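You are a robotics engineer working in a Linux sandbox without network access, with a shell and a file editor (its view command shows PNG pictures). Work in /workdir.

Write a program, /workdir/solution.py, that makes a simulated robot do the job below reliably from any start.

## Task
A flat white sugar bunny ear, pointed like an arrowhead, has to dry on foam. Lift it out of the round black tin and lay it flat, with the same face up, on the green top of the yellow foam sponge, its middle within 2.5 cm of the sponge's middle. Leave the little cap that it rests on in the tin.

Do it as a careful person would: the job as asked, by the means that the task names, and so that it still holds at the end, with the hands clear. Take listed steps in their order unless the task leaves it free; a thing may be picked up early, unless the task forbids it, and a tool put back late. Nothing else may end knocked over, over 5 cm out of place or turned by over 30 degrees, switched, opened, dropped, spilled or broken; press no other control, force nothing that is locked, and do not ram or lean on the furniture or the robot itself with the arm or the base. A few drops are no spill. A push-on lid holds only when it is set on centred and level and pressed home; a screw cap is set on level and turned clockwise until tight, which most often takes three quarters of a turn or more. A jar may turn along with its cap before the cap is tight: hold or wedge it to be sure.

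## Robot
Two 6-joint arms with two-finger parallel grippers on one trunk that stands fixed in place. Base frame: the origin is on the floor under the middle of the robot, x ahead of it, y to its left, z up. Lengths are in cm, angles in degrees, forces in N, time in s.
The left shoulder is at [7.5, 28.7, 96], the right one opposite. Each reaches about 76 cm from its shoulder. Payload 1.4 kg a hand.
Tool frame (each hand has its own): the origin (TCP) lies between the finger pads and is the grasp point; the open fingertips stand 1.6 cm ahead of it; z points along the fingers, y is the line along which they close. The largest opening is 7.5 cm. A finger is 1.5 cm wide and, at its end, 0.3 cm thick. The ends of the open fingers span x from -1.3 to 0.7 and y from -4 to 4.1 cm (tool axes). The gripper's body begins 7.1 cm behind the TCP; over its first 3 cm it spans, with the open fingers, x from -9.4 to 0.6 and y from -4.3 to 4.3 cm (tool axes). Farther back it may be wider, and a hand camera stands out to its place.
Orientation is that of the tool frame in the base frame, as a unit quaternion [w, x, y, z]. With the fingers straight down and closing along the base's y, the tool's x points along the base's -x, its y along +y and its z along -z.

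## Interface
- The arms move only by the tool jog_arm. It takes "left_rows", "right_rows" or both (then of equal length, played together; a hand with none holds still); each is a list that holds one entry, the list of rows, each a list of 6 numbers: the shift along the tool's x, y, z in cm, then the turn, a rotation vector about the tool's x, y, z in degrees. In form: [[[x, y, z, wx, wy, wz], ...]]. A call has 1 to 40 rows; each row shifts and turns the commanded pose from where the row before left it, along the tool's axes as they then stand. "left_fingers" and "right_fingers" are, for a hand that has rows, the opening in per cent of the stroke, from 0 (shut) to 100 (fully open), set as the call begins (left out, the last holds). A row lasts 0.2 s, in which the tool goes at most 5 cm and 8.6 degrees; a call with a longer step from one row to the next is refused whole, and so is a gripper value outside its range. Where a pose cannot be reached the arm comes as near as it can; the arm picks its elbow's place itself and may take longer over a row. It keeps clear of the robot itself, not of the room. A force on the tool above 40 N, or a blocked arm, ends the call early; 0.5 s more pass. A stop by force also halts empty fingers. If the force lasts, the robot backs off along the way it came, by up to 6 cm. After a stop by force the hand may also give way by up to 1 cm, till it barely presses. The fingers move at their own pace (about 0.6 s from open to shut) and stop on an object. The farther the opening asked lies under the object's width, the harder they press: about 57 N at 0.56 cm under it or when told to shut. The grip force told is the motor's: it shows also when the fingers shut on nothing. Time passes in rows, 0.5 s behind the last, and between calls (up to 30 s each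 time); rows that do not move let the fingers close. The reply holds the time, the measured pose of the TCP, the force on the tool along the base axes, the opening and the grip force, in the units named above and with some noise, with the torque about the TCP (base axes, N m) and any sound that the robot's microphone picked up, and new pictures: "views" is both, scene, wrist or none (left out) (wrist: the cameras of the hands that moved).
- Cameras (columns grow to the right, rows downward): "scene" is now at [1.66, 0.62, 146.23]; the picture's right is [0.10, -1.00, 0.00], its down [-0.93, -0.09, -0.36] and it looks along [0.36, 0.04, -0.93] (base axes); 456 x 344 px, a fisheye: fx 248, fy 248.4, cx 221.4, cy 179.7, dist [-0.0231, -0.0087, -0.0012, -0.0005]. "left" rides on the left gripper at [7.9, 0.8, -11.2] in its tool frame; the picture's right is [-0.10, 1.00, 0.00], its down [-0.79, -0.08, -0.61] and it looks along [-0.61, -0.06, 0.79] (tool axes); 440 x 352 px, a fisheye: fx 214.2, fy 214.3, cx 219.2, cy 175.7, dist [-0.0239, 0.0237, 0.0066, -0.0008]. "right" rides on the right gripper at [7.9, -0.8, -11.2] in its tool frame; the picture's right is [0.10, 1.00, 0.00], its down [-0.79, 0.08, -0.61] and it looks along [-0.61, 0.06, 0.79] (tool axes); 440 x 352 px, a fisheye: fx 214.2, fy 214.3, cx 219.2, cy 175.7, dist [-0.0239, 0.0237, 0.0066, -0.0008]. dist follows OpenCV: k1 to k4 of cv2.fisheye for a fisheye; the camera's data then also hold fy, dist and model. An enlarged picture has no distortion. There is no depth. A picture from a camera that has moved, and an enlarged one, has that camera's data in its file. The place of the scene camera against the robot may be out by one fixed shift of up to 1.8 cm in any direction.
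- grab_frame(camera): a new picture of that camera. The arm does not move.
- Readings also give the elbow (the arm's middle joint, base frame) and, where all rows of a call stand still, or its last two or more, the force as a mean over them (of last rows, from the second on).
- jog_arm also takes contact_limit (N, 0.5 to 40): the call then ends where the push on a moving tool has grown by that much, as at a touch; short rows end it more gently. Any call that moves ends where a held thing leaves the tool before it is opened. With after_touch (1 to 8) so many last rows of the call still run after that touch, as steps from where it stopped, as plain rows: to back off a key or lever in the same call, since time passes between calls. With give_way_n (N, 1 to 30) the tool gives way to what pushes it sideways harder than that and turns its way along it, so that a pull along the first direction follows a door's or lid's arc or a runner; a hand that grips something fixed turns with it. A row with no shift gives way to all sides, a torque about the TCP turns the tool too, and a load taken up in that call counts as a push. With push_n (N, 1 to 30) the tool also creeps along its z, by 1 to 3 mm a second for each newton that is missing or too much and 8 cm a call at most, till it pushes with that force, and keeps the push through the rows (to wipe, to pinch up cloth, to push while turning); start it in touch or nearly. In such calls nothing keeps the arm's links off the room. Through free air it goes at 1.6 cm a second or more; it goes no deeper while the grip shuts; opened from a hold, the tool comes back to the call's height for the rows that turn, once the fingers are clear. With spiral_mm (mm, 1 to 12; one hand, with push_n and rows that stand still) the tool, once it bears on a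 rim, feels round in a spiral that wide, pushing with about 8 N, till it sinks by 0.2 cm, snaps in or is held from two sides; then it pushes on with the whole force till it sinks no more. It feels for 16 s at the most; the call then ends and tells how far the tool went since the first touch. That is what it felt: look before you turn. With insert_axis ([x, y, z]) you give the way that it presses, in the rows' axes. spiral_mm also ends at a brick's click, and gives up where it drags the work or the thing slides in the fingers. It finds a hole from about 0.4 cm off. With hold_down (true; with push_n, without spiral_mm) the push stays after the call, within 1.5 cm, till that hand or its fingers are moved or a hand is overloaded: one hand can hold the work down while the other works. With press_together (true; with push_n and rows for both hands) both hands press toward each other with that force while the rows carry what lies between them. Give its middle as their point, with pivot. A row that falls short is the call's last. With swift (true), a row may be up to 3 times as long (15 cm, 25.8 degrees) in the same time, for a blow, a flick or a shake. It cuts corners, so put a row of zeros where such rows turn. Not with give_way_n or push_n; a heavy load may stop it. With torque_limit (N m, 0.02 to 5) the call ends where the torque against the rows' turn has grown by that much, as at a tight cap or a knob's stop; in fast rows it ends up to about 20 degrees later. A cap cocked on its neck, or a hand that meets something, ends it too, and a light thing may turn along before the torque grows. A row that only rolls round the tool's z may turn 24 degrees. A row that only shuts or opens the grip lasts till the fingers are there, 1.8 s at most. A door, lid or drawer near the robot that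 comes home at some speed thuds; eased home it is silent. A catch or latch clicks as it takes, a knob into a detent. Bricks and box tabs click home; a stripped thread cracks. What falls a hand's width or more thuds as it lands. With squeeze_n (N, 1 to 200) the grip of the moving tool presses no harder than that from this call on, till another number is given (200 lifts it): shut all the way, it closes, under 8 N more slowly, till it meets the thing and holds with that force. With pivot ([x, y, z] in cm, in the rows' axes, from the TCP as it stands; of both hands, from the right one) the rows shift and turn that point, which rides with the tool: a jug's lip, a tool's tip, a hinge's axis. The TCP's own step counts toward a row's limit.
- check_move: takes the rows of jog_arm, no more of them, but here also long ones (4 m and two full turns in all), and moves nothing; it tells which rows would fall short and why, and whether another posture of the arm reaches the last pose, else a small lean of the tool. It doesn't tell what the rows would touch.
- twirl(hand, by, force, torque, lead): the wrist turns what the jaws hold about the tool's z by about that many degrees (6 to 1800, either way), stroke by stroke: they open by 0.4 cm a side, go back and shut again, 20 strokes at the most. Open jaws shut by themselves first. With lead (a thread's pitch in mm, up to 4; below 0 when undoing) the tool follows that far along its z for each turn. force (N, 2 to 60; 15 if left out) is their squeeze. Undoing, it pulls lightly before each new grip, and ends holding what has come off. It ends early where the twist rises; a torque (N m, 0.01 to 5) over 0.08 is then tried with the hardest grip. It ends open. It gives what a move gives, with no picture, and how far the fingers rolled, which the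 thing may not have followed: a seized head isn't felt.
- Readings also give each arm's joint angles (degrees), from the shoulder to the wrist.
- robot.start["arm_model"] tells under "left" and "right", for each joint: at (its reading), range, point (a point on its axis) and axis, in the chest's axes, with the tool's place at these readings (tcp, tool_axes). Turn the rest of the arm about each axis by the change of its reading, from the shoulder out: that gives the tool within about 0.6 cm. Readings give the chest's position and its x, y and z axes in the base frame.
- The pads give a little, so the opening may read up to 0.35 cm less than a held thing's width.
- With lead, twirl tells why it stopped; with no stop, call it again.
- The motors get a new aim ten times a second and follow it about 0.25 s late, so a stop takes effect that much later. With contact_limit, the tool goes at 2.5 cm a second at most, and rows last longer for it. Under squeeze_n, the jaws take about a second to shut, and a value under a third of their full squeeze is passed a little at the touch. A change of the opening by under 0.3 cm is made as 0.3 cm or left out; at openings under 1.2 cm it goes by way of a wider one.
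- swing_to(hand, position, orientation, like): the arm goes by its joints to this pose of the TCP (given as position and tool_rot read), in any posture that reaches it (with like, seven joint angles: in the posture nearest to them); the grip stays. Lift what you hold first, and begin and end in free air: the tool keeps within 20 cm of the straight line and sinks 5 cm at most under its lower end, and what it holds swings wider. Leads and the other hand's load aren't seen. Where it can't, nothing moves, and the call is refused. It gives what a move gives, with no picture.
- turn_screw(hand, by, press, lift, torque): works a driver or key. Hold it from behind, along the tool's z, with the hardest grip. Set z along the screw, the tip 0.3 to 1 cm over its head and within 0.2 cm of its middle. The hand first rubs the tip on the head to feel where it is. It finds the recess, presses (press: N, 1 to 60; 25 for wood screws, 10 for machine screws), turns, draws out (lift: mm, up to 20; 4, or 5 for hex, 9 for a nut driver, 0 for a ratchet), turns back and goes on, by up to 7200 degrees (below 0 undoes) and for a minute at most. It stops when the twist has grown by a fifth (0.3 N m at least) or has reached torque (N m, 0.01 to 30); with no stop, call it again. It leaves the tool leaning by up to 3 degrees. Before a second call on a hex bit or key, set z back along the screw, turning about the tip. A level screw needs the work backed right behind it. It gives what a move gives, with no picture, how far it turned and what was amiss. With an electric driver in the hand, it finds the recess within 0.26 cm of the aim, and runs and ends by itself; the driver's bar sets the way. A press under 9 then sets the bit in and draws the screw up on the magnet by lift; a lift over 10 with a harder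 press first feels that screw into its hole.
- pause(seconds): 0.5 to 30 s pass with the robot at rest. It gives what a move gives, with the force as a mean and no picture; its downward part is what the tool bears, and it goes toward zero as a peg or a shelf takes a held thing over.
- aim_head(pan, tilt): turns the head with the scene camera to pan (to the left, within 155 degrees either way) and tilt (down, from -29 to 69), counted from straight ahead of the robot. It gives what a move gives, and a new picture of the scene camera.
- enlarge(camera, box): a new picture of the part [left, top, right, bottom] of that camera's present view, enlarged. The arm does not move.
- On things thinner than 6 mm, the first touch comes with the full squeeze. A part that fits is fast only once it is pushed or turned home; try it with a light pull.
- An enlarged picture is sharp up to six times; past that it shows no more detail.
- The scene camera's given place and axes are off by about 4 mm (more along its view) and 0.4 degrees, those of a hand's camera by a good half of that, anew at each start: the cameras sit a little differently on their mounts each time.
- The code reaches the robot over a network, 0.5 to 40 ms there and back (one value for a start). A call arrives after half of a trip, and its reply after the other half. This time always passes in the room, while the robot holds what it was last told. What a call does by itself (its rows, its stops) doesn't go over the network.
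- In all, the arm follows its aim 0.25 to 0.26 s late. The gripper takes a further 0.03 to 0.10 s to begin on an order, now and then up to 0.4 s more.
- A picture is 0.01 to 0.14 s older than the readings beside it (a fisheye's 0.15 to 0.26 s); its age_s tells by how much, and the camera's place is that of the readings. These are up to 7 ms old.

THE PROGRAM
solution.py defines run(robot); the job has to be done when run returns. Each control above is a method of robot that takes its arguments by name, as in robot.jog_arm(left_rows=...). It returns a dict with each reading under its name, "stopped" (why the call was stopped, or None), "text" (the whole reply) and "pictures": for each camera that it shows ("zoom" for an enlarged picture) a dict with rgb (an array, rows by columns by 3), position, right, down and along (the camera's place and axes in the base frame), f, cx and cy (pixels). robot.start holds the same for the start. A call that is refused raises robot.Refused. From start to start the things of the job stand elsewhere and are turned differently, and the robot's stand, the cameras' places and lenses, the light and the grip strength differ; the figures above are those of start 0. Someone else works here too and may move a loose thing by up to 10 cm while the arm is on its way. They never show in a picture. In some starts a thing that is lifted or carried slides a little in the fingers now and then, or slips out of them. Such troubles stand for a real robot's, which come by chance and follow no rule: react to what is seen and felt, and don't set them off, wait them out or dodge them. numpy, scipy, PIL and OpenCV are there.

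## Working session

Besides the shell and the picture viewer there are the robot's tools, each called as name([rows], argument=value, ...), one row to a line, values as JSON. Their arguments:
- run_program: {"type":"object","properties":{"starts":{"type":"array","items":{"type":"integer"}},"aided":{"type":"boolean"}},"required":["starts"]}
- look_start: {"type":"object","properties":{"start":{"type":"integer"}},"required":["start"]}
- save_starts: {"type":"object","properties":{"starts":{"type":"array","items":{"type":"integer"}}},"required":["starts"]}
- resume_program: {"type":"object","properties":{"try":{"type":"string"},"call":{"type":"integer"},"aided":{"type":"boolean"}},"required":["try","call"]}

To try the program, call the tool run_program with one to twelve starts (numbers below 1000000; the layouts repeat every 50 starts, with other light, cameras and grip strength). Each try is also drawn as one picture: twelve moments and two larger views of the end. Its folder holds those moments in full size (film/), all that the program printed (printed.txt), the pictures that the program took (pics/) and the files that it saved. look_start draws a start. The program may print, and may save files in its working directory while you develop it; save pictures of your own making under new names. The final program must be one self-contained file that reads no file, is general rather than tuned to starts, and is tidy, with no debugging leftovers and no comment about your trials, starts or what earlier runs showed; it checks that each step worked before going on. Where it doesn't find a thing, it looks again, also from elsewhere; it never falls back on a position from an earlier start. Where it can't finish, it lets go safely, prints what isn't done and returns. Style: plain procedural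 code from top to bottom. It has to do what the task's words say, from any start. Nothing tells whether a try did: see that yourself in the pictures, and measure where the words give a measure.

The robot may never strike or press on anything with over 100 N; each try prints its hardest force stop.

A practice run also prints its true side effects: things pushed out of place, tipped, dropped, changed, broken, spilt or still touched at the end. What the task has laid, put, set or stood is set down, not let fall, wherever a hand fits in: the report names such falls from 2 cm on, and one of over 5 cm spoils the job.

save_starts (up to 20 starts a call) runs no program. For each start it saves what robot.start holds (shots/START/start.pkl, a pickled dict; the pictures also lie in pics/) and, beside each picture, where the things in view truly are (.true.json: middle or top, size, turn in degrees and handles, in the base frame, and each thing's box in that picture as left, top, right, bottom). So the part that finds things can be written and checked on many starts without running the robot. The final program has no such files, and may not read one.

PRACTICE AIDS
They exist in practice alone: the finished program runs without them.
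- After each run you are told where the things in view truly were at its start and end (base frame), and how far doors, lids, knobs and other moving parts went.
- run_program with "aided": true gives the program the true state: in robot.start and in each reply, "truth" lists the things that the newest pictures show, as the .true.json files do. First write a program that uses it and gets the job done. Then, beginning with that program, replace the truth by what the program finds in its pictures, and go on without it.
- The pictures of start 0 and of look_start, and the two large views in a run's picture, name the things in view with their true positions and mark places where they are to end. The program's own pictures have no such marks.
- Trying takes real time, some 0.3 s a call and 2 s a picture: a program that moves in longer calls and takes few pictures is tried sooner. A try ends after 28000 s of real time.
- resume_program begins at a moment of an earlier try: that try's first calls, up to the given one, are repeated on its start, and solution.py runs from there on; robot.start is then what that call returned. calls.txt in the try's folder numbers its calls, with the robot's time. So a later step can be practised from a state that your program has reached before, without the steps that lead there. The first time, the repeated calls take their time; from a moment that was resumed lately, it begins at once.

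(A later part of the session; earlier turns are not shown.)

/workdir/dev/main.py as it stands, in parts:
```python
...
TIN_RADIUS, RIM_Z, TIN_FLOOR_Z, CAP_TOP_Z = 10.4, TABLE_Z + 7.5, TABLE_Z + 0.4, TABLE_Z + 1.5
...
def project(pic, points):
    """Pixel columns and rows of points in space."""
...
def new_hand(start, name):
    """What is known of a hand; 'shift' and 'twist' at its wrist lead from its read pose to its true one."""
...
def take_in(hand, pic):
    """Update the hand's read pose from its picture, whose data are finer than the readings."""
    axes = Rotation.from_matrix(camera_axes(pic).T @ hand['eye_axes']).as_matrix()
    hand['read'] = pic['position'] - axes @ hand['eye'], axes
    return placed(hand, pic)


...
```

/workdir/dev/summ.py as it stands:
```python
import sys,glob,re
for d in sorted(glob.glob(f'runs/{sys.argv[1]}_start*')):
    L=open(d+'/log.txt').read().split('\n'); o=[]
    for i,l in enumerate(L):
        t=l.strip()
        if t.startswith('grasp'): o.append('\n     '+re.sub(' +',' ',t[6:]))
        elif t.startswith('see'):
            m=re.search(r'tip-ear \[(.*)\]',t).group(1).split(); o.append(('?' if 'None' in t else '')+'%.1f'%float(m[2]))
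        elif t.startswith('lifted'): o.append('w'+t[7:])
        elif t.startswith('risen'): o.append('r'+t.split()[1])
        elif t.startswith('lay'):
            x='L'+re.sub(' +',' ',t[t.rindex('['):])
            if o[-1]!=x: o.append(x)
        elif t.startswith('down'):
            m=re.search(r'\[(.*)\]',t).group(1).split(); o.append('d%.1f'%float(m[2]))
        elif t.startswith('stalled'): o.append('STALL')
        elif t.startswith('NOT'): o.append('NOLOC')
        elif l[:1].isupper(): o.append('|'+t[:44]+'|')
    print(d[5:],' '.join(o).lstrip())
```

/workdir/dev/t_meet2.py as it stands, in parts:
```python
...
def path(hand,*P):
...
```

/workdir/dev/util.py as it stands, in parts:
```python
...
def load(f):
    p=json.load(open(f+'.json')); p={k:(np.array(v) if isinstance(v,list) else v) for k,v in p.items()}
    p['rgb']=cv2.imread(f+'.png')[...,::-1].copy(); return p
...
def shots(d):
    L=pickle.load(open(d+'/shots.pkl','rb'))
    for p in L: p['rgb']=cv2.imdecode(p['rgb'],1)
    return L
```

run_program(starts=[0,4,6,11,13,14,16,19,23,27], aided=true)

```text
start 0: the program ran to its end; ended at 118 s after 89 calls; force stops 0; side effects: none; picture: runs/035_start0/film.png
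truly, at the start (base frame, cm): sugar bunny ear middle [51.0, -15.0, 77.7], turned 0.0 degrees; sponge middle [48.7, 18.1, 77.6]; cake tin middle [51.0, -15.0, 79.7], turned -90.0 degrees
truly, at the end (base frame, cm): sugar bunny ear middle [48.5, 18.0, 79.4], turned -16.0 degrees; sponge middle [48.7, 18.1, 77.6]; cake tin middle [51.0, -15.0, 79.7], turned -90.0 degrees; lid middle [50.6, -15.0, 76.9], turned -91.0 degrees
truly, parts that move: golden syrup bottle flip lid turns from 0 (shut) to 150 (open) degrees: -0 at the start, -0 to -0 on the way, -0 at the end
Dropped at 0.43 [48.76  2.   86.86]
Done: the ear lies on the sponge, 0.1 cm from its middle.

start 4: the program ran to its end; ended at 382 s after 262 calls; force stops 0; side effects: ear tipped; ear was dropped, not set down; picture: runs/035_start4/film.png
truly, at the start (base frame, cm): sugar bunny ear middle [56.0, -16.9, 77.7], turned 0.0 degrees; sponge middle [58.5, 0.0, 77.6]; cake tin middle [56.0, -16.9, 79.7], turned -90.0 degrees
truly, at the end (base frame, cm): sponge middle [58.5, 0.0, 77.6]
truly, parts that move: golden syrup bottle flip lid turns from 0 (shut) to 150 (open) degrees: -0 at the start, -0 to -0 on the way, -0 at the end
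Dropped at 0.14 [ 54.7  -13.66  86.93]
The right hand stopped early: stopped in row 7 (right hand): the arm was blocked (hand on something outside); the commanded pose is now the measured o
The right hand stopped early: stopped in row 8 (right hand): the held thing left the tool; the commanded pose is now the measured one
Neither hand can get at the ear.
Not done: the ear has not been laid face up on the middle of the sponge.

start 6: the program ran to its end; ended at 104 s after 83 calls; force stops 0; side effects: none; picture: runs/035_start6/film.png
truly, at the start (base frame, cm): sugar bunny ear middle [56.0, -14.0, 77.7], turned 0.0 degrees; sponge middle [57.0, 14.3, 77.6]; cake tin middle [56.0, -14.0, 79.7], turned -90.0 degrees
truly, at the end (base frame, cm): sugar bunny ear middle [56.9, 14.3, 79.4], turned -53.0 degrees; sponge middle [57.0, 14.3, 77.6]
truly, parts that move: golden syrup bottle flip lid turns from 0 (shut) to 150 (open) degrees: -0 at the start, -0 to -0 on the way, -0 at the end
Dropped at 0.02 [ 55.5  -10.21  85.15]
Done: the ear lies on the sponge, 0.3 cm from its middle.

start 11: the program ran to its end; ended at 201 s after 149 calls; force stops 0; side effects: none; picture: runs/035_start11/film.png
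truly, at the start (base frame, cm): sugar bunny ear middle [41.8, -7.0, 77.7], turned 0.0 degrees; sponge middle [50.9, 24.8, 77.6]; cake tin middle [41.8, -7.0, 79.7], turned -90.0 degrees; lid middle [41.8, -7.0, 76.9], turned -90.0 degrees; tub lid middle [62.3, 16.5, 76.4], turned -90.0 degrees; ramekin middle [58.3, -4.5, 78.3], turned -90.0 degrees; golden syrup bottle flip lid middle [68.8, -10.0, 93.1], turned to -0.0 degrees (shut 0.0, open 150.0)
truly, at the end (base frame, cm): sugar bunny ear middle [50.9, 24.7, 79.4], turned 109.0 degrees; sponge middle [50.9, 24.8, 77.6]
truly, parts that move: golden syrup bottle flip lid turns from 0 (shut) to 150 (open) degrees: -0 at the start, -0 to -0 on the way, -0 at the end
Dropped at 0.13 [43.66  0.92 86.07]
The fingers did not close on the ear alone.
The left hand stopped early: stopped in row 5 (left hand): the held thing left the tool; the commanded pose is now the measured one
Done: the ear lies on the sponge, 0.1 cm from its middle.

start 13: the program ran to its end; ended at 175 s after 126 calls; force stops 0; side effects: none; picture: runs/035_start13/film.png
truly, at the start (base frame, cm): sugar bunny ear middle [51.0, -12.5, 77.7], turned 0.0 degrees; sponge middle [53.7, 3.6, 77.6]; cake tin middle [51.0, -12.5, 79.7], turned -90.0 degrees
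truly, at the end (base frame, cm): sugar bunny ear middle [53.4, 3.6, 79.4], turned 153.0 degrees; sponge middle [53.7, 3.6, 77.6]
truly, parts that move: golden syrup bottle flip lid turns from 0 (shut) to 150 (open) degrees: -0 at the start, -0 to -0 on the way, -0 at the end; turntable platter turns from 0 (shut) to 360 (open) degrees: 0 at the start, 0 to 0 on the way, 0 at the end
Dropped at 0.46 [53.61 -0.68 86.94]
The right hand stopped early: stopped in row 11 (right hand): the held thing left the tool; the commanded pose is now the measured one
Done: the ear lies on the sponge, 0.1 cm from its middle.

start 14: the program ran to its end; ended at 155 s after 118 calls; force stops 0; side effects: none; picture: runs/035_start14/film.png
truly, at the start (base frame, cm): sugar bunny ear middle [51.0, -7.6, 77.7], turned 0.0 degrees; sponge middle [52.4, 20.0, 77.6]; cake tin middle [51.0, -7.6, 79.7], turned -90.0 degrees; ramekin middle [67.5, -5.1, 78.3], turned -90.0 degrees
truly, at the end (base frame, cm): sugar bunny ear middle [52.0, 20.0, 79.4], turned 79.0 degrees; sponge middle [52.4, 20.0, 77.6]
truly, parts that move: golden syrup bottle flip lid turns from 0 (shut) to 150 (open) degrees: -0 at the start, -0 to -0 on the way, -0 at the end
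Dropped at 0.43 [50.33 11.02 85.88]
The fingers did not close on the ear alone.
Done: the ear lies on the sponge, 0.2 cm from its middle.

start 16: the program ran to its end; ended at 117 s after 83 calls; force stops 0; side effects: none; picture: runs/035_start16/film.png
truly, at the start (base frame, cm): sugar bunny ear middle [46.0, -15.7, 77.7], turned 0.0 degrees; sponge middle [38.4, 2.1, 77.6]; cake tin middle [46.0, -15.7, 79.7], turned -90.0 degrees; lid middle [46.0, -15.7, 76.9], turned -90.0 degrees
truly, at the end (base frame, cm): sugar bunny ear middle [38.5, 2.0, 79.4], turned -138.0 degrees; sponge middle [38.4, 2.0, 77.6]; cake tin middle [46.0, -15.7, 79.7], turned -90.0 degrees; lid middle [45.6, -15.7, 76.9], turned -91.0 degrees
truly, parts that move: golden syrup bottle flip lid turns from 0 (shut) to 150 (open) degrees: -0 at the start, -0 to -0 on the way, -0 at the end
Dropped at 0.84 [38.14  3.51 87.07]
Done: the ear lies on the sponge, 0.2 cm from its middle.

start 19: the program ran to its end; ended at 121 s after 91 calls; force stops 0; side effects: none; picture: runs/035_start19/film.png
truly, at the start (base frame, cm): sugar bunny ear middle [51.0, -14.6, 77.7], turned 0.0 degrees; sponge middle [47.9, 21.7, 77.6]; cake tin middle [51.0, -14.6, 79.7], turned -90.0 degrees; lid middle [51.0, -14.6, 76.9], turned -90.0 degrees
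truly, at the end (base frame, cm): sugar bunny ear middle [47.9, 21.6, 79.4], turned -9.0 degrees; sponge middle [47.9, 21.7, 77.6]
truly, parts that move: golden syrup bottle flip lid turns from 0 (shut) to 150 (open) degrees: -0 at the start, -0 to -0 on the way, -0 at the end
Dropped at 0.87 [49.18 21.43 87.68]
Done: the ear lies on the sponge, 0.1 cm from its middle.

start 23: the program ran to its end; ended at 244 s after 175 calls; force stops 0; side effects: none; picture: runs/035_start23/film.png
truly, at the start (base frame, cm): sugar bunny ear middle [51.0, -4.1, 77.7], turned 0.0 degrees; sponge middle [58.4, 12.4, 77.6]; cake tin middle [51.0, -4.1, 79.7], turned -90.0 degrees; lid middle [51.0, -4.1, 76.9], turned -90.0 degrees; tub lid middle [71.5, 19.4, 76.4], turned -90.0 degrees
truly, at the end (base frame, cm): sugar bunny ear middle [58.1, 12.4, 79.4], turned 95.0 degrees; sponge middle [58.4, 12.4, 77.6]
truly, parts that move: golden syrup bottle flip lid turns from 0 (shut) to 150 (open) degrees: -0 at the start, -0 to -0 on the way, -0 at the end
Dropped at 0.49 [55.48  7.17 86.92]
The right hand stopped early: stopped in row 7 (right hand): the held thing left the tool; the commanded pose is now the measured one
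The left hand stopped early: stopped in row 7 (left hand): the held thing left the tool; the commanded pose is now the measured one
Done: the ear lies on the sponge, 0.0 cm from its middle.

start 27: the program ran to its end; ended at 628 s after 364 calls; force stops 0; side effects: cake tin was pushed out of place; picture: runs/035_start27/film.png
truly, at the start (base frame, cm): sugar bunny ear middle [49.4, -7.0, 77.7], turned 0.0 degrees; sponge middle [49.9, 10.3, 77.6]; cake tin middle [49.4, -7.0, 79.7], turned -90.0 degrees; lid middle [49.4, -7.0, 76.9], turned -90.0 degrees
truly, at the end (base frame, cm): sponge middle [49.9, 10.3, 77.6]; cake tin middle [41.4, -11.3, 79.7], turned -91.0 degrees; lid middle [41.2, -11.1, 76.9], turned -93.0 degrees
truly, parts that move: golden syrup bottle flip lid turns from 0 (shut) to 150 (open) degrees: -0 at the start, -0 to -0 on the way, -0 at the end
Dropped at 0.35 [49.15  1.44 86.7 ]
The left hand stopped early: out of reach
The left hand stopped early: out of reach
The right hand stopped early: stopped in row 4 (right hand): the arm was blocked (hand on something outside); the commanded pose is now the measured o
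The left hand stopped early: out of reach
The left hand stopped early: out of reach
The right hand stopped early: stopped in row 9 (right hand): the held thing left the tool; the commanded pose is now the measured one
The left hand stopped early: out of reach
The left hand stopped early: out of reach
Neither hand can get at the ear.
The left hand stopped early: out of reach
The left hand stopped early: out of reach
The right hand stopped early: stopped in row 7 (right hand): the held thing left the tool; the commanded pose is now the measured one
The left hand stopped early: out of reach
The left hand stopped early: out of reach
The fingers did not close on the ear alone.
The left hand stopped early: out of reach
The left hand stopped early: out of reach
The left hand stopped early: out of reach
The left hand stopped early: out of reach
The left hand stopped early: out of reach
The left hand stopped early: out of reach
Not done: the ear has not been laid face up on the middle of the sponge.
```

```bash
cd /workdir && python dev/summ.py 035
```

```text
035_start0 right 2.16 [90. 25. 0.] slack 7.4 0.8 -0.1 -0.5 -0.8 w3.4 r3.4 |Dropped at 0.43 [48.76  2.   86.86]| 
     left 5.75 [ 0. 35. 0.] slack 9.6 1.4 0.5 0.1 0.1 0.1 0.1 w2.05 r2.05 L[-16.6 35. ] d1.6 d0.8 d0.3 |Done: the ear lies on the sponge, 0.1 cm fro|
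035_start11 left 1.04 [270. 22.5 0. ] slack 6.1 0.6 -0.1 -0.8 -0.7 w3.41 r3.41 |Dropped at 0.13 [43.66  0.92 86.07]| 
     left 3.21 [270. 7.5 0. ] slack 3.1 ?1.7 ?0.9 ?0.6 ?0.1 ?0.1 ?0.1 ?0.1 |The fingers did not close on the ear alone.| 
     left 6.45 [262. 0. 0.] slack 4.5 ?1.6 1.0 ?0.6 ?0.1 ?0.1 ?0.0 w3.34 |The left hand stopped early: stopped in row | r1.65 
     left 16.32 [246. 0. 0.] slack 5.2 ?1.4 ?0.5 ?0.1 ?0.1 w3.08 r3.08 L[-7.49 8. ] d1.8 d0.9 d0.3 |Done: the ear lies on the sponge, 0.1 cm fro|
035_start13 right 1.87 [90. 22.5 0. ] slack 6.7 0.9 0.0 -0.6 -0.9 w3.41 r3.39 |Dropped at 0.46 [53.61 -0.68 86.94]| 
     right 15.7 [254. 30. 0.] slack 6.8 ?1.2 ?0.3 ?-0.1 ?-0.1 w3.0 r3.0 |The right hand stopped early: stopped in row| 
     left 1.1 [180. 15. 0.] slack 10.6 1.5 0.6 0.2 0.2 0.2 0.2 w2.05 r2.05 L[-28.13 26. ] d1.6 d0.7 d0.4 |Done: the ear lies on the sponge, 0.1 cm fro|
035_start14 left 3.27 [270. 25. 10.] slack 2.5 1.0 0.3 -0.5 -0.6 w3.33 r3.33 |Dropped at 0.43 [50.33 11.02 85.88]| 
     left 11.83 [262. 35. 0.] slack 9.3 ?1.5 ?0.4 ?0.2 ?0.1 ?0.1 ?0.1 |The fingers did not close on the ear alone.| 
     left 8.85 [270. 30. 0.] slack 4.6 1.2 0.4 0.1 0.1 0.1 0.1 w3.43 r3.43 L[-10.36 29. ] d1.8 d0.9 d0.3 |Done: the ear lies on the sponge, 0.2 cm fro|
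035_start16 right 0.62 [90. 17.5 0. ] slack 11.8 0.8 -0.2 -0.8 -0.8 w3.38 r3.38 |Dropped at 0.84 [38.14  3.51 87.07]| 
     right 0.46 [180. 10. 0.] slack 5.8 1.4 1.1 0.5 -0.0 -0.1 w2.05 r2.05 L[45.42 11. ] d1.5 d0.9 d0.3 |Done: the ear lies on the sponge, 0.2 cm fro|
035_start19 right 2.52 [90. 25. 0.] slack 8.2 0.9 0.3 0.0 -0.6 -0.8 w3.4 r3.4 |Dropped at 0.87 [49.18 21.43 87.68]| 
     left 0.56 [ 0. 10. 0.] slack 9.0 1.4 0.4 0.1 0.1 0.2 0.1 w2.05 r2.05 L[-10.38 11. ] d1.8 d0.9 d0.3 |Done: the ear lies on the sponge, 0.1 cm fro|
035_start23 left 2.02 [270. 22.5 5. ] slack 3.0 1.1 0.0 -0.0 -0.6 -0.7 w3.38 r3.42 |Dropped at 0.49 [55.48  7.17 86.92]| 
     right 18.23 [82. 37.5 0. ] slack 4.3 ?1.5 ?0.5 ?0.2 ?0.2 ?0.1 ?0.1 w3.2 |The right hand stopped early: stopped in row| r1.51 L[53.42 50. ] ?1.4 ?0.6 ?0.5 ?0.5 ?0.4 ?0.4 ?0.4 w2.12 |The left hand stopped early: stopped in row | r0.0 
     left 6.48 [246. 0. 0.] slack 4.0 1.5 1.1 1.0 0.5 0.2 0.2 0.2 0.1 w3.1 r3.1 L[-19.7 17. ] d1.7 d0.8 d0.5 |Done: the ear lies on the sponge, 0.0 cm fro|
035_start27 right 2.2 [90. 25. 0.] slack 5.9 0.8 -0.0 -0.6 -1.0 w3.42 r3.42 |Dropped at 0.35 [49.15  1.44 86.7 ]| |The left hand stopped early: out of reach| |The left hand stopped early: out of reach| ?2.0 ?2.0 ?1.9 ?1.9 ?1.9 ?1.7 ?1.2 |The right hand stopped early: stopped in row| |The left hand stopped early: out of reach| |The left hand stopped early: out of reach| ?2.0 ?2.0 ?1.9 ?1.8 ?-0.1 ?-0.1 STALL STALL STALL STALL ?-0.1 |The right hand stopped early: stopped in row| w1.33 r0.0 |The left hand stopped early: out of reach| |The left hand stopped early: out of reach| |Neither hand can get at the ear.| |The left hand stopped early: out of reach| |The left hand stopped early: out of reach| ?1.7 ?1.0 ?0.9 ?0.9 ?0.8 ?0.8 ?0.7 ?0.6 ?-0.2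 |The right hand stopped early: stopped in row| w0.0 r0.0 |The left hand stopped early: out of reach| |The left hand stopped early: out of reach| ?1.4 ?0.5 ?0.0 ?-0.2 |The fingers did not close on the ear alone.| |The left hand stopped early: out of reach| |The left hand stopped early: out of reach| NOLOC 
     left inf [0. 0. 0.] slack -15.4 |The left hand stopped early: out of reach| |The left hand stopped early: out of reach| NOLOC 
     left inf [0. 0. 0.] slack -15.4 |The left hand stopped early: out of reach| |The left hand stopped early: out of reach| |Not done: the ear has not been laid face up |
035_start4 right 2.54 [90. 22.5 0. ] slack 2.3 0.6 -0.2 -0.5 -0.8 w3.4 r3.43 |Dropped at 0.14 [ 54.7  -13.66  86.93]| 
     right 19.06 [262. 0. 0.] slack 2.1 ?3.6 ?3.5 ?3.4 |The right hand stopped early: stopped in row| ?1.4 ?0.7 ?0.6 ?0.6 ?0.7 ?0.7 ?0.7 ?0.7 ?0.4 |The right hand stopped early: stopped in row| w2.3 r0.0 
     right inf [0. 0. 0.] slack 1.2 
     right inf [0. 0. 0.] slack 1.2 
     right inf [0. 0. 0.] slack 1.2 
     right inf [0. 0. 0.] slack 1.2 |Neither hand can get at the ear.| |Not done: the ear has not been laid face up |
035_start6 right 4.18 [90. 25. -5.] slack 3.9 0.7 0.0 -0.6 -0.8 w3.4 r3.4 |Dropped at 0.02 [ 55.5  -10.21  85.15]| 
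     right 3.98 [90. 25. 0.] slack 2.7 0.9 -0.3 -0.6 -0.8 w3.4 r3.4 L[40.7 50. ] d1.4 d1.0 d0.8 d-0.0 |Done: the ear lies on the sponge, 0.3 cm fro|
```

```bash
cd /workdir && grep -v "tin score\|cap area" runs/035_start27/log.txt | cut -c1-230 | sed -n 18,95p
```

```text
      see [49.33 -7.72 77.51  6.25  0.01  0.01] 1.0 w 4.79 tip-ear [ 0.16 -0.45 -0.  ]
      see [49.35 -7.75 77.52  6.25  0.01  0.01] 1.0 w 4.79 tip-ear [ 0.07 -0.48 -0.64]
      see [49.1  -7.73 77.5   6.24  0.01  0.02] 1.0 w 3.42 tip-ear [ 0.   -0.48 -0.98]
   lifted 3.42
   risen 3.42 [48.88 -8.38 86.02]
Dropped at 0.35 [49.15  1.44 86.7 ]
      ear scores [0.42 0.44 0.4  0.58 0.46 0.  ]
   scene tin [48.92 -7.76 83.5 ] sponge [49.68  9.45 79.2   0.54] ear None None
      ear scores [0.31 0.38 0.29 0.49 0.54 0.  ]
   scene tin [48.68 -7.88 83.5 ] sponge [49.41  9.32 79.2   0.54] ear None None
      ear scores [0.32 0.   0.39 0.51 0.44 0.35]
   scene tin [49.28 -7.88 83.5 ] sponge [49.99  9.52 79.2   0.54] ear None None
      located left 62 [ 0.43 -0.6   0.53] [-1.05  1.14 -0.58] tip [ 27.03  46.13 100.22]
      located left 103 [ 0.18 -0.77 -0.04] [-1.4   1.42 -0.12] tip [52.9  -1.24 91.1 ]
      ear scores [0 0]
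The left hand stopped early: out of reach
       ['t: 85.0', 'left hand out of reach, approached as far as the arm can: row 5 (row 5: joint 6 at its end (1 is at the shoulder); short by 0.8 cm and 8.0 degrees)', "left joints allow a turn about the tool's z of: [240.0, 0.0
      located left 248 [ 0.28 -1.09  0.1 ] [-1.22  1.31 -0.27] tip [59.45 13.39 92.69]
      ear scores [0 0]
The left hand stopped early: out of reach
       ['t: 92.2', 'left hand out of reach, approached as far as the arm can: row 4 (row 4: joint 6 at its end (1 is at the shoulder); short by 0.5 cm and 4.0 degrees)', "left joints allow a turn about the tool's z of: [240.0, 0.0
      located right 92 [-1.09 -0.19  0.21] [-0.14 -3.12 -2.81] tip [ 27.13 -45.7   99.54]
      located right 101 [-1.19 -0.31  0.19] [ 1.18 -2.42 -2.08] tip [43.77 -3.91 90.23]
      ear scores [1. 1.]
   plan [49.99  9.52 79.2   0.54] [  inf 25.67]
      located right 472 [-0.89 -0.14  0.37] [ 0.68 -3.13 -2.25] tip [ 42.63 -12.99  89.23]
   approach 89.0 None 0
   approach 88.0 None 0
   approach 82.4 None 0
   approach 79.4 None 0
      tips left 0 68 [ 0.61 -0.    1.83]
      see None 0 w 4.83 tip-ear [-0.12 -0.27  2.01]
      see None 0 w 4.83 tip-ear [-0.12 -0.21  1.98]
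      see None 0 w 4.83 tip-ear [-0.07 -0.16  1.95]
      see None 0 w 4.83 tip-ear [-0.05 -0.12  1.91]
      see None 0 w 4.79 tip-ear [-0.05 -0.08  1.87]
      see None 0 w 4.79 tip-ear [-0.23 -0.1   1.66]
      see None 0 w 4.79 tip-ear [-0.38 -0.12  1.18]
The right hand stopped early: stopped in row 4 (right hand): the arm was blocked (hand on something outside); the commanded pose is now the measured one
       ['t: 133.2', "right joints allow a turn about the tool's z of: [130.0, -110.0]", 'stops so far: 1', 'stopped in row 4 (right hand): the arm was blocked (hand on something outside); the commanded pose is now the measured one
      ear scores [0.31 0.46 0.36 0.54 0.46 0.  ]
   scene tin [48.2  -7.88 83.5 ] sponge [49.57  9.53 79.2   0.54] ear None None
      ear scores [0.42 0.   0.   0.44 0.49 0.  ]
   scene tin [48.08 -8.   83.5 ] sponge [49.42  9.35 79.2   0.55] ear None None
      ear scores [0.49 0.   0.46 0.47 0.54 0.  ]
   scene tin [48.44 -8.   83.5 ] sponge [49.98  9.48 79.2   0.55] ear None None
      located left 47 [ 0.28 -0.48  0.44] [-0.82  1.08 -0.61] tip [ 27.04  46.5  100.49]
      located left 117 [ 0.23 -0.83  0.01] [-1.41  1.52 -0.23] tip [52.37 -1.53 91.02]
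      ear scores [0 0]
The left hand stopped early: out of reach
       ['t: 169.7', 'left hand out of reach, approached as far as the arm can: row 5 (row 5: joint 6 at its end (1 is at the shoulder); short by 0.8 cm and 8.0 degrees)', "left joints allow a turn about the tool's z of: [240.0, 0.
      located left 256 [ 0.34 -1.13  0.14] [-1.27  1.46 -0.33] tip [59.5  13.18 92.1 ]
      ear scores [0 0]
The left hand stopped early: out of reach
       ['t: 178.1', 'left hand out of reach, approached as far as the arm can: row 4 (row 4: joint 6 at its end (1 is at the shoulder); short by 0.5 cm and 4.0 degrees)', "left joints allow a turn about the tool's z of: [240.0, 0.
      located right 87 [-1.05 -0.14  0.23] [-0.04 -3.05 -2.75] tip [ 26.85 -45.68  99.08]
      located right 119 [-1.27 -0.33  0.27] [ 1.22 -2.35 -2.01] tip [43.   -3.64 89.65]
      ear scores [1.   0.35]
   plan [49.98  9.48 79.2   0.55] [  inf 25.18]
      located right 440 [-0.9  -0.04  0.35] [ 0.74 -3.06 -2.21] tip [ 42.19 -12.92  88.49]
   approach 89.0 None 0
   approach 88.0 None 0
   approach 82.4 None 0
   approach 79.4 None 0
      see None 0 w 4.83 tip-ear [-0.01 -0.13  2.04]
      see None 0 w 4.83 tip-ear [ 0.08 -0.09  2.01]
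      see None 0 w 4.83 tip-ear [ 0.06 -0.04  1.95]
      see None 0 w 4.83 tip-ear [-0.41  0.03  1.76]
      see None 0 w 4.83 tip-ear [-0.24 -0.18 -0.07]
      see None 0 w 4.83 tip-ear [-0.25 -0.2  -0.09]
      stalled 4.48 3.469999999999999 [-0.31 -0.13 -0.09]
      stalled 4.48 3.469999999999999 [-0.31 -0.13 -0.09]
      stalled 4.48 3.469999999999999 [-0.31 -0.13 -0.08]
      stalled 3.76 3.469999999999999 [-0.34 -0.11 -0.07]
      see None 0 w 2.39 tip-ear [-0.34 -0.09 -0.06]
The right hand stopped early: stopped in row 9 (right hand): the held thing left the tool; the commanded pose is now the measured one
       ['t: 225.0', "right joints allow a turn about the tool's z of: [130.0, -110.0]", 'stops so far: 1', 'stopped in row 9 (right hand): the held thing left the tool; the commanded pose is now the measured one'] [26.0, 46.9, 0.0
   lifted 1.33
```

View /workdir/runs/035_start27/film.png

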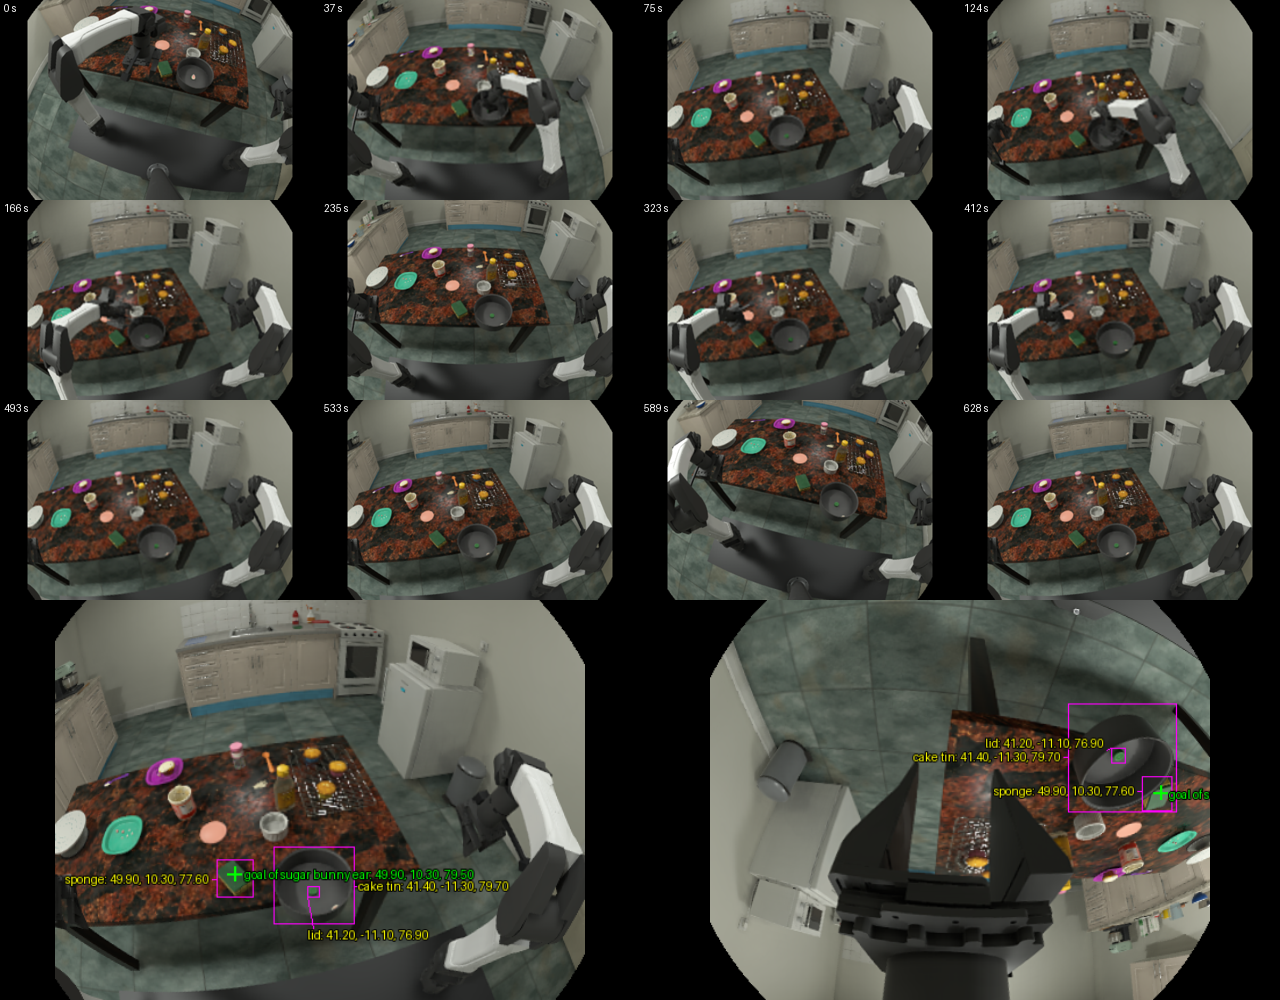

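```bash
cd /workdir && grep -v "tin score\|cap area\|out of reach\|located\|ear scores" runs/035_start27/log.txt | cut -c1-170 | sed -n 55,125p; echo; grep -v "tin score\|cap area\|located\|ear scores" runs/035_start4/log.txt | cut -c1-200 | sed -n 17,75p
```

```text
      stalled 3.76 3.469999999999999 [-0.34 -0.11 -0.07]
      see None 0 w 2.39 tip-ear [-0.34 -0.09 -0.06]
The right hand stopped early: stopped in row 9 (right hand): the held thing left the tool; the commanded pose is now the measured one
       ['t: 225.0', "right joints allow a turn about the tool's z of: [130.0, -110.0]", 'stops so far: 1', 'stopped in row 9 (right hand): the held thing left the tool; t
   lifted 1.33
   risen 0.0 [ 41.76 -13.35  86.5 ]
   scene tin [45.92 -9.32 83.5 ] sponge [49.59  9.52 79.2   0.54] ear None None
   scene tin [45.68 -9.56 83.5 ] sponge [49.4   9.35 79.2   0.54] ear None None
   scene tin [46.28 -9.32 83.5 ] sponge [49.94  9.52 79.2   0.54] ear None None
   plan [49.94  9.52 79.2   0.54] [inf inf]
   plan [60.08  3.52 76.  ] [inf inf]
Neither hand can get at the ear.
   scene tin [45.92 -9.32 83.5 ] sponge [49.56  9.57 79.2   0.54] ear None None
   scene tin [45.68 -9.56 83.5 ] sponge [49.44  9.33 79.2   0.54] ear None None
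   scene tin [46.16 -9.68 83.5 ] sponge [49.94  9.53 79.2   0.54] ear None None
   plan [49.94  9.53 79.2   0.54] [  inf 26.46]
   approach 89.0 None 0
   approach 88.0 None 0
   approach 82.4 None 0
   approach 79.4 None 0
      see None 0 w 4.67 tip-ear [ 0.06 -0.08  1.66]
      see None 0 w 4.67 tip-ear [-0.03 -0.11  1.01]
      see None 0 w 4.67 tip-ear [-0.07 -0.16  0.89]
      see None 0 w 4.67 tip-ear [-0.05 -0.17  0.89]
      see None 0 w 4.67 tip-ear [-0.01 -0.23  0.84]
      see None 0 w 4.64 tip-ear [ 0.17 -0.24  0.76]
      see None 0 w 4.64 tip-ear [ 0.29 -0.25  0.67]
      see None 0 w 4.64 tip-ear [ 0.43 -0.23  0.59]
      see None 0 w 2.28 tip-ear [-0.48 -0.6  -0.24]
The right hand stopped early: stopped in row 7 (right hand): the held thing left the tool; the commanded pose is now the measured one
       ['t: 368.7', "right joints allow a turn about the tool's z of: [130.0, -110.0]", 'stops so far: 1', 'stopped in row 7 (right hand): the held thing left the tool; t
   lifted 0.0
   risen 0.0 [ 37.24 -15.47  76.7 ]
   scene tin [ 42.8  -11.48  83.5 ] sponge [49.52  9.56 79.2   0.54] ear None None
   scene tin [ 42.68 -11.72  83.5 ] sponge [49.41  9.33 79.2   0.55] ear None None
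   scene tin [ 43.04 -11.72  83.5 ] sponge [49.95  9.54 79.2   0.54] ear None None
   plan [49.95  9.54 79.2   0.54] [  inf 53.11]
   approach 89.0 None 0
   approach 88.0 None 0
   approach 82.4 None 0
   approach 79.4 [ 35.3  -15.1   79.45   5.09   0.     0.  ] 0.32
      see None 0 w 4.67 tip-ear [-0.44 -0.34  1.36]
      see None 0 w 4.67 tip-ear [-0.44 -0.42  0.52]
      see None 0 w 4.67 tip-ear [-0.38 -0.36  0.02]
      see None 0 w 0.0 tip-ear [-0.23 -0.48 -0.22]
The fingers did not close on the ear alone.
   scene tin [ 41.   -11.72  83.5 ] sponge [49.58  9.53 79.2   0.55] ear None None
   scene tin [ 40.88 -12.08  83.5 ] sponge [49.4   9.32 79.2   0.55] ear None None
   scene tin [ 41.24 -12.08  83.5 ] sponge [50.01  9.51 79.2   0.54] ear None None
   plan [50.01  9.51 79.2   0.54] [39.83 43.04]
   approach 89.0 [ 33.31 -17.14  76.82   2.36  -0.     0.01] 1.0
      pink 0.38
   grasp left inf [0. 0. 0.] slack -15.4
   scene tin [ 41.   -11.84  83.5 ] sponge [49.55  9.54 79.2   0.54] ear None None
   scene tin [ 40.88 -11.96  83.5 ] sponge [49.4   9.34 79.2   0.55] ear None None
   scene tin [ 41.24 -12.08  83.5 ] sponge [50.    9.49 79.2   0.54] ear None None
   plan [50.    9.49 79.2   0.54] [39.61 50.86]
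   approach 89.0 [ 33.32 -17.13  76.8    2.36  -0.     0.01] 1.0
      pink 0.38
   grasp left inf [0. 0. 0.] slack -15.4
   scene tin [ 41.   -11.84  83.5 ] sponge [49.56  9.54 79.2   0.55] ear None None
   scene tin [ 40.88 -12.08  83.5 ] sponge [49.43  9.32 79.2   0.54] ear None None
   scene tin [ 41.24 -12.08  83.5 ] sponge [50.    9.48 79.2   0.54] ear None None
Not done: the ear has not been laid face up on the middle of the sponge.

   lifted 3.4
   risen 3.43 [ 52.73 -19.91  86.26]
Dropped at 0.14 [ 54.7  -13.66  86.93]
   scene tin [ 55.64 -18.8   83.5 ] sponge [58.6  -1.71 79.2   0.49] ear None None
   scene tin [ 56.   -18.92  83.5 ] sponge [58.86 -1.73 79.2   0.49] ear None None
   scene tin [ 55.52 -18.68  83.5 ] sponge [58.39 -1.6  79.2   0.49] ear None None
   plan [58.39 -1.6  79.2   0.49] [  inf 19.55]
   approach 89.0 [ 52.5  -12.74  74.94   6.89   0.     0.19] 0.51
      pink -0.0
   grasp right 19.06 [262.   0.   0.] slack 2.1
   approach 88.0 [ 52.46 -13.08  74.45   6.77   0.     0.01] 0.46
      pink 0.01
   approach 82.4 None 0
   approach 79.4 None 0
      tips left 0 68 [ 0.72 -0.06  1.67]
      see None 0 w 4.81 tip-ear [-0.19  0.79  3.63]
      see None 0 w 4.83 tip-ear [-0.18  0.93  3.53]
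      see None 0 w 4.85 tip-ear [-0.14  1.04  3.39]
The right hand stopped early: stopped in row 7 (right hand): the arm was blocked (hand on something outside); the commanded pose is now the measured one
       ['t: 103.8', "right joints allow a turn about the tool's z of: [30.0, -20.0]", 'stops so far: 1', 'stopped in row 7 (right hand): the arm was blocked (hand on something outside); the commanded 
   scene tin [ 55.4 -18.8  83.5] sponge [58.55 -1.67 79.2   0.49] ear None None
   scene tin [ 55.76 -18.92  83.5 ] sponge [58.86 -1.73 79.2   0.49] ear None None
   scene tin [ 55.28 -18.8   83.5 ] sponge [58.44 -1.62 79.2   0.49] ear None None
   plan [58.44 -1.62 79.2   0.49] [  inf 18.51]
   approach 89.0 None 0
   approach 88.0 None 0
   approach 82.4 None 0
   approach 79.4 None 0
      see None 0 w 4.83 tip-ear [0.15 0.61 1.43]
      see None 0 w 4.83 tip-ear [-0.09  0.55  0.7 ]
      see None 0 w 4.83 tip-ear [-0.09  0.56  0.6 ]
      see None 0 w 4.83 tip-ear [-0.06  0.58  0.62]
      see None 0 w 4.83 tip-ear [0.01 0.6  0.66]
      see None 0 w 4.83 tip-ear [0.06 0.61 0.71]
      see None 0 w 4.83 tip-ear [0.12 0.65 0.72]
      see None 0 w 4.83 tip-ear [0.16 0.66 0.74]
      see None 0 w 3.38 tip-ear [-0.29  0.54  0.39]
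The right hand stopped early: stopped in row 8 (right hand): the held thing left the tool; the commanded pose is now the measured one
       ['t: 166.2', "right joints allow a turn about the tool's z of: [30.0, -200.0]", 'stops so far: 1', 'stopped in row 8 (right hand): the held thing left the tool; the commanded pose is now the me
   lifted 2.3
   risen 0.0 [ 50.98 -11.87  86.05]
   scene tin [ 54.8  -18.08  83.5 ] sponge [58.55 -1.68 79.2   0.49] ear None None
   scene tin [ 55.04 -18.08  83.5 ] sponge [58.83 -1.71 79.2   0.49] ear None None
   scene tin [ 54.56 -17.96  83.5 ] sponge [58.41 -1.63 79.2   0.49] ear None None
   plan [58.41 -1.63 79.2   0.49] [  inf 46.56]
   approach 89.0 [ 50.56 -11.23  77.01   7.55   0.03   0.01] 1.0
      pink 0.01
   grasp right inf [0. 0. 0.] slack 1.2
   scene tin [ 54.8  -18.08  83.5 ] sponge [58.54 -1.69 79.2   0.49] ear None None
   scene tin [ 55.04 -18.08  83.5 ] sponge [58.86 -1.73 79.2   0.5 ] ear None None
   scene tin [ 54.56 -17.96  83.5 ] sponge [58.39 -1.61 79.2   0.49] ear None None
   plan [58.39 -1.61 79.2   0.49] [  inf 49.62]
   approach 89.0 [ 50.59 -11.25  77.03   7.55   0.03   0.01] 1.0
      pink 0.0
   grasp right inf [0. 0. 0.] slack 1.2
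   scene tin [ 54.68 -17.96  83.5 ] sponge [58.55 -1.68 79.2   0.49] ear None None
   scene tin [ 55.04 -18.08  83.5 ] sponge [58.85 -1.74 79.2   0.49] ear None None
   scene tin [ 54.56 -17.96  83.5 ] sponge [58.38 -1.61 79.2   0.49] ear None None
   plan [58.38 -1.61 79.2   0.49] [  inf 54.66]
```

```bash
cd /workdir && grep -l "not where" runs/*/log.txt runs/*/printed.txt 2>/dev/null; echo; grep -l "left the tool" runs/*/log.txt runs/*/printed.txt | xargs -n1 dirname | sort -u | tr '\n' ' '; echo; ls runs | cut -d_ -f1 | uniq -c | tr '\n' ' '; python - <<'E'
import sys,json; sys.path.insert(0,'dev')
from main import *
import cv2
d='runs/034_start24/'
S=__import__('util').shots(d)
import glob
print(sorted(glob.glob(d+'pics/*right.png')))
E
```

```text
runs/011_start3/printed.txt

runs/007_start0 runs/007_start3 runs/011_start3 runs/011_start7 runs/012_start0 runs/014_start1 runs/017_start20 runs/018_start26 runs/022_start2 runs/022_start6 runs/035_start11 runs/035_start13 runs/035_start23 runs/035_start27 runs/035_start4 
      1 002       1 004       1 005       1 006       3 007       3 008      12 009       1 010       4 011      10 012       6 013       3 014      12 015       3 016      12 017       6 018      10 019       2 020       2 021      10 022       1 023       1 024       8 025       1 026       1 027       1 028       1 029       1 030       1 031       1 032      10 033      11 034      10 035 ['runs/034_start24/pics/000_right.png', 'runs/034_start24/pics/009_right.png', 'runs/034_start24/pics/017_right.png', 'runs/034_start24/pics/041_right.png', 'runs/034_start24/pics/043_right.png', 'runs/034_start24/pics/060_right.png']
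```

```bash
cd /workdir && cat runs/011_start3/printed.txt | cut -c1-160 | head -40; python - <<'E'
import sys,json,re; sys.path.insert(0,'dev')
from main import *
import cv2,pickle
d='runs/034_start24/'
L=open(d+'log.txt').read().split('\n')
print([l for l in L if 'located' in l or 'scene' in l][:4])
pic=json.load(open(d+'pics/017_right.json')); pic={k:(np.array(v) if isinstance(v,list) else v) for k,v in pic.items()}
pic['rgb']=cv2.imread(d+'pics/017_right.png')[...,::-1].copy()
S=__import__('util').shots(d)
s=S[2]; print(s['position'], s['tip'][0])
st=pickle.load(open('shots/24/start.pkl','rb')) if __import__('os').path.exists('shots/24/start.pkl') else None
h=new_hand(st,'right'); l=[l for l in L if 'located right' in l][1]
v=[np.array(x.split(),float) for x in re.findall(r'\[([^\]]*)\]',l)]
h.update(shift=v[0],twist=np.radians(v[1]))
P=take_in(h,pic)
tin=np.array(re.findall(r'\[([^\]]*)\]',[l for l in L if 'scene tin' in l][0])[0].split(),float)
im=cv2.resize(np.clip(pic['rgb'][...,::-1]*2.0,0,255).astype(np.uint8),None,fx=4,fy=4,interpolation=cv2.INTER_CUBIC)
t=np.linspace(0,2*np.pi,48,endpoint=False)
for r,z,c in ((10.4,RIM_Z,(0,0,255)),(10,RIM_Z,(0,255,255)),(10,TIN_FLOOR_Z,(0,255,0)),(9,TIN_FLOOR_Z,(255,0,0))):
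    for p in project(P,np.c_[tin[0]+r*np.cos(t),tin[1]+r*np.sin(t),0*t+z]): cv2.circle(im,tuple(int(4*x+1.5) for x in p),2,c,-1)
cv2.imwrite('dev/v.png',im[:750,300:1400])
E
```

```text
      tin score 0.51 0.19
   scene tin [ 52.16 -17.84  83.5 ] sponge [52.6   1.67 79.2 ] ear [ 52.37 -17.87  77.5    6.28  -0.     0.  ] True
      located left 174 [ 1.65 -1.57 -0.29] [ 1.45 -0.11 -2.06] tip [28.57 44.45 99.84]
      located right 74 [ 1.42 -0.36  0.25] [-1.69 -1.02  1.22] tip [ 28.35 -46.53 100.22]
   plan [52.6   1.67 79.2 ] [ inf 2.15]
      tips right 0 68 [ 0.6  -0.34  1.49]
      located right 209 [ 1.41 -0.84 -0.09] [-1.13  0.77  0.64] tip [ 51.72 -18.36  89.  ]
   approach 11.5 [ 52.49 -17.78  77.44   6.28   0.01  -0.  ]
   grasp right 2.12 [ 0. 20.]
      located right 196 [ 1.44 -0.85 -0.08] [-1.01  0.76  0.64] tip [ 51.86 -18.12  88.24]
   approach 10.5 [ 52.49 -17.77  77.47   6.28   0.01  -0.  ]
      located right 142 [ 1.45 -0.91 -0.09] [-1.06  0.78  0.65] tip [ 52.02 -18.05  84.23]
   approach 6 [ 52.44 -17.79  77.52   6.28   0.01  -0.  ]
      located right 80 [ 1.46 -0.92 -0.12] [-1.12  0.85  0.61] tip [ 52.05 -18.05  81.22]
   approach 3 [ 52.42 -17.79  77.53   6.29   0.01  -0.  ]
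      see [ 52.31 -17.74  77.59   6.29   0.01   0.  ] w 4.0 tip-ear [-0.37 -0.07  0.94] roll -0.1
      see [ 52.31 -17.75  77.58   6.29   0.01  -0.  ] w 4.0 tip-ear [-0.66  0.06  0.32] roll 0.4
      see [ 52.29 -17.72  77.62   6.29   0.01  -0.  ] w 2.4 tip-ear [-0.58  0.08 -0.03] roll -0.0
      see [ 52.37 -17.64  77.62   6.28   0.01   0.  ] w 2.06 tip-ear [-0.6   0.01  0.01] roll 0.0
      see [ 51.8  -17.79  79.19   6.27  -0.01  -0.  ] w 2.06 tip-ear [-0.59  0.    0.  ] roll -0.4
The right hand stopped early: stopped in row 5 (right hand): the held thing left the tool; the commanded pose is now the measured one
t: 34.3
left_position: [27.24, 46.16, 101.8]
left_tool_rot: [0.129, -0.001, 0.992, 0.002]
left_contact_force: [-0.9, 0.2, 0.1]
left_torque: [0.0, 0.01, -0.02]
left_gripper_width: 7.5
left_grip_force: 0.2
left_joint angles: [-37.2, -3.9, 0.0, 98.8, 73.1, 81.3, -36.1]
left_elbow: [6.1, 30.09, 122.29]
right_position: [49.76, -16.75, 86.99]
right_tool_rot: [0.164, -0.007, 0.986, -0.016]
right_contact_ tip [ 51.11 -18.03  85.27]
      tin score 0.49 0.19
      rim [ 54.8  -21.74  77.5    3.29   0.     0.  ] 0.06
   scene tin [ 52.04 -17.96  83.5 ] sponge [52.5   1.61 79.2 ] ear [ 54.8  -21.74  77.5    3.29   0.     0.  ] False
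      located left 191 [ 1.7  -1.48 -0.39] [ 1.71 -0.11 -1.98] tip [28.76 44.61 99.73]
      located right 61 [ 1.27 -0.39  0.02] [-2.02 -1.18  1.07] tip [ 26.76 -45.46  99.73]
   plan [52.5   1.61 79.2 ] [ inf 3.98]
      located right 218 [ 1.25 -0.93 -0.02] [-1.64  0.63  0.87] tip [ 54.85 -22.18  89.24]
['   scene tin [51.68 -6.8  83.5 ] sponge [53.11 13.45 79.2   1.18] ear [51.96 -6.77 77.5   6.27  0.    0.  ] None', '      located left 148 [ 0.04  0.18 -0.09] [ 0.3  -2.88  2.52] tip [27.56 46.65 99.78]', '      located right 122 [ 1.31  0.95 -0.24] [-3.07  2.32 -3.78] tip [ 28.02 -44.14  99.67]', '      located right 60 [ 1.89 -0.6  -0.27] [-1.9   2.7  -3.07] tip [52.57 -9.42 89.32]']
[ 52.66 -21.51  98.01] [52.57 -9.42 89.32]
```

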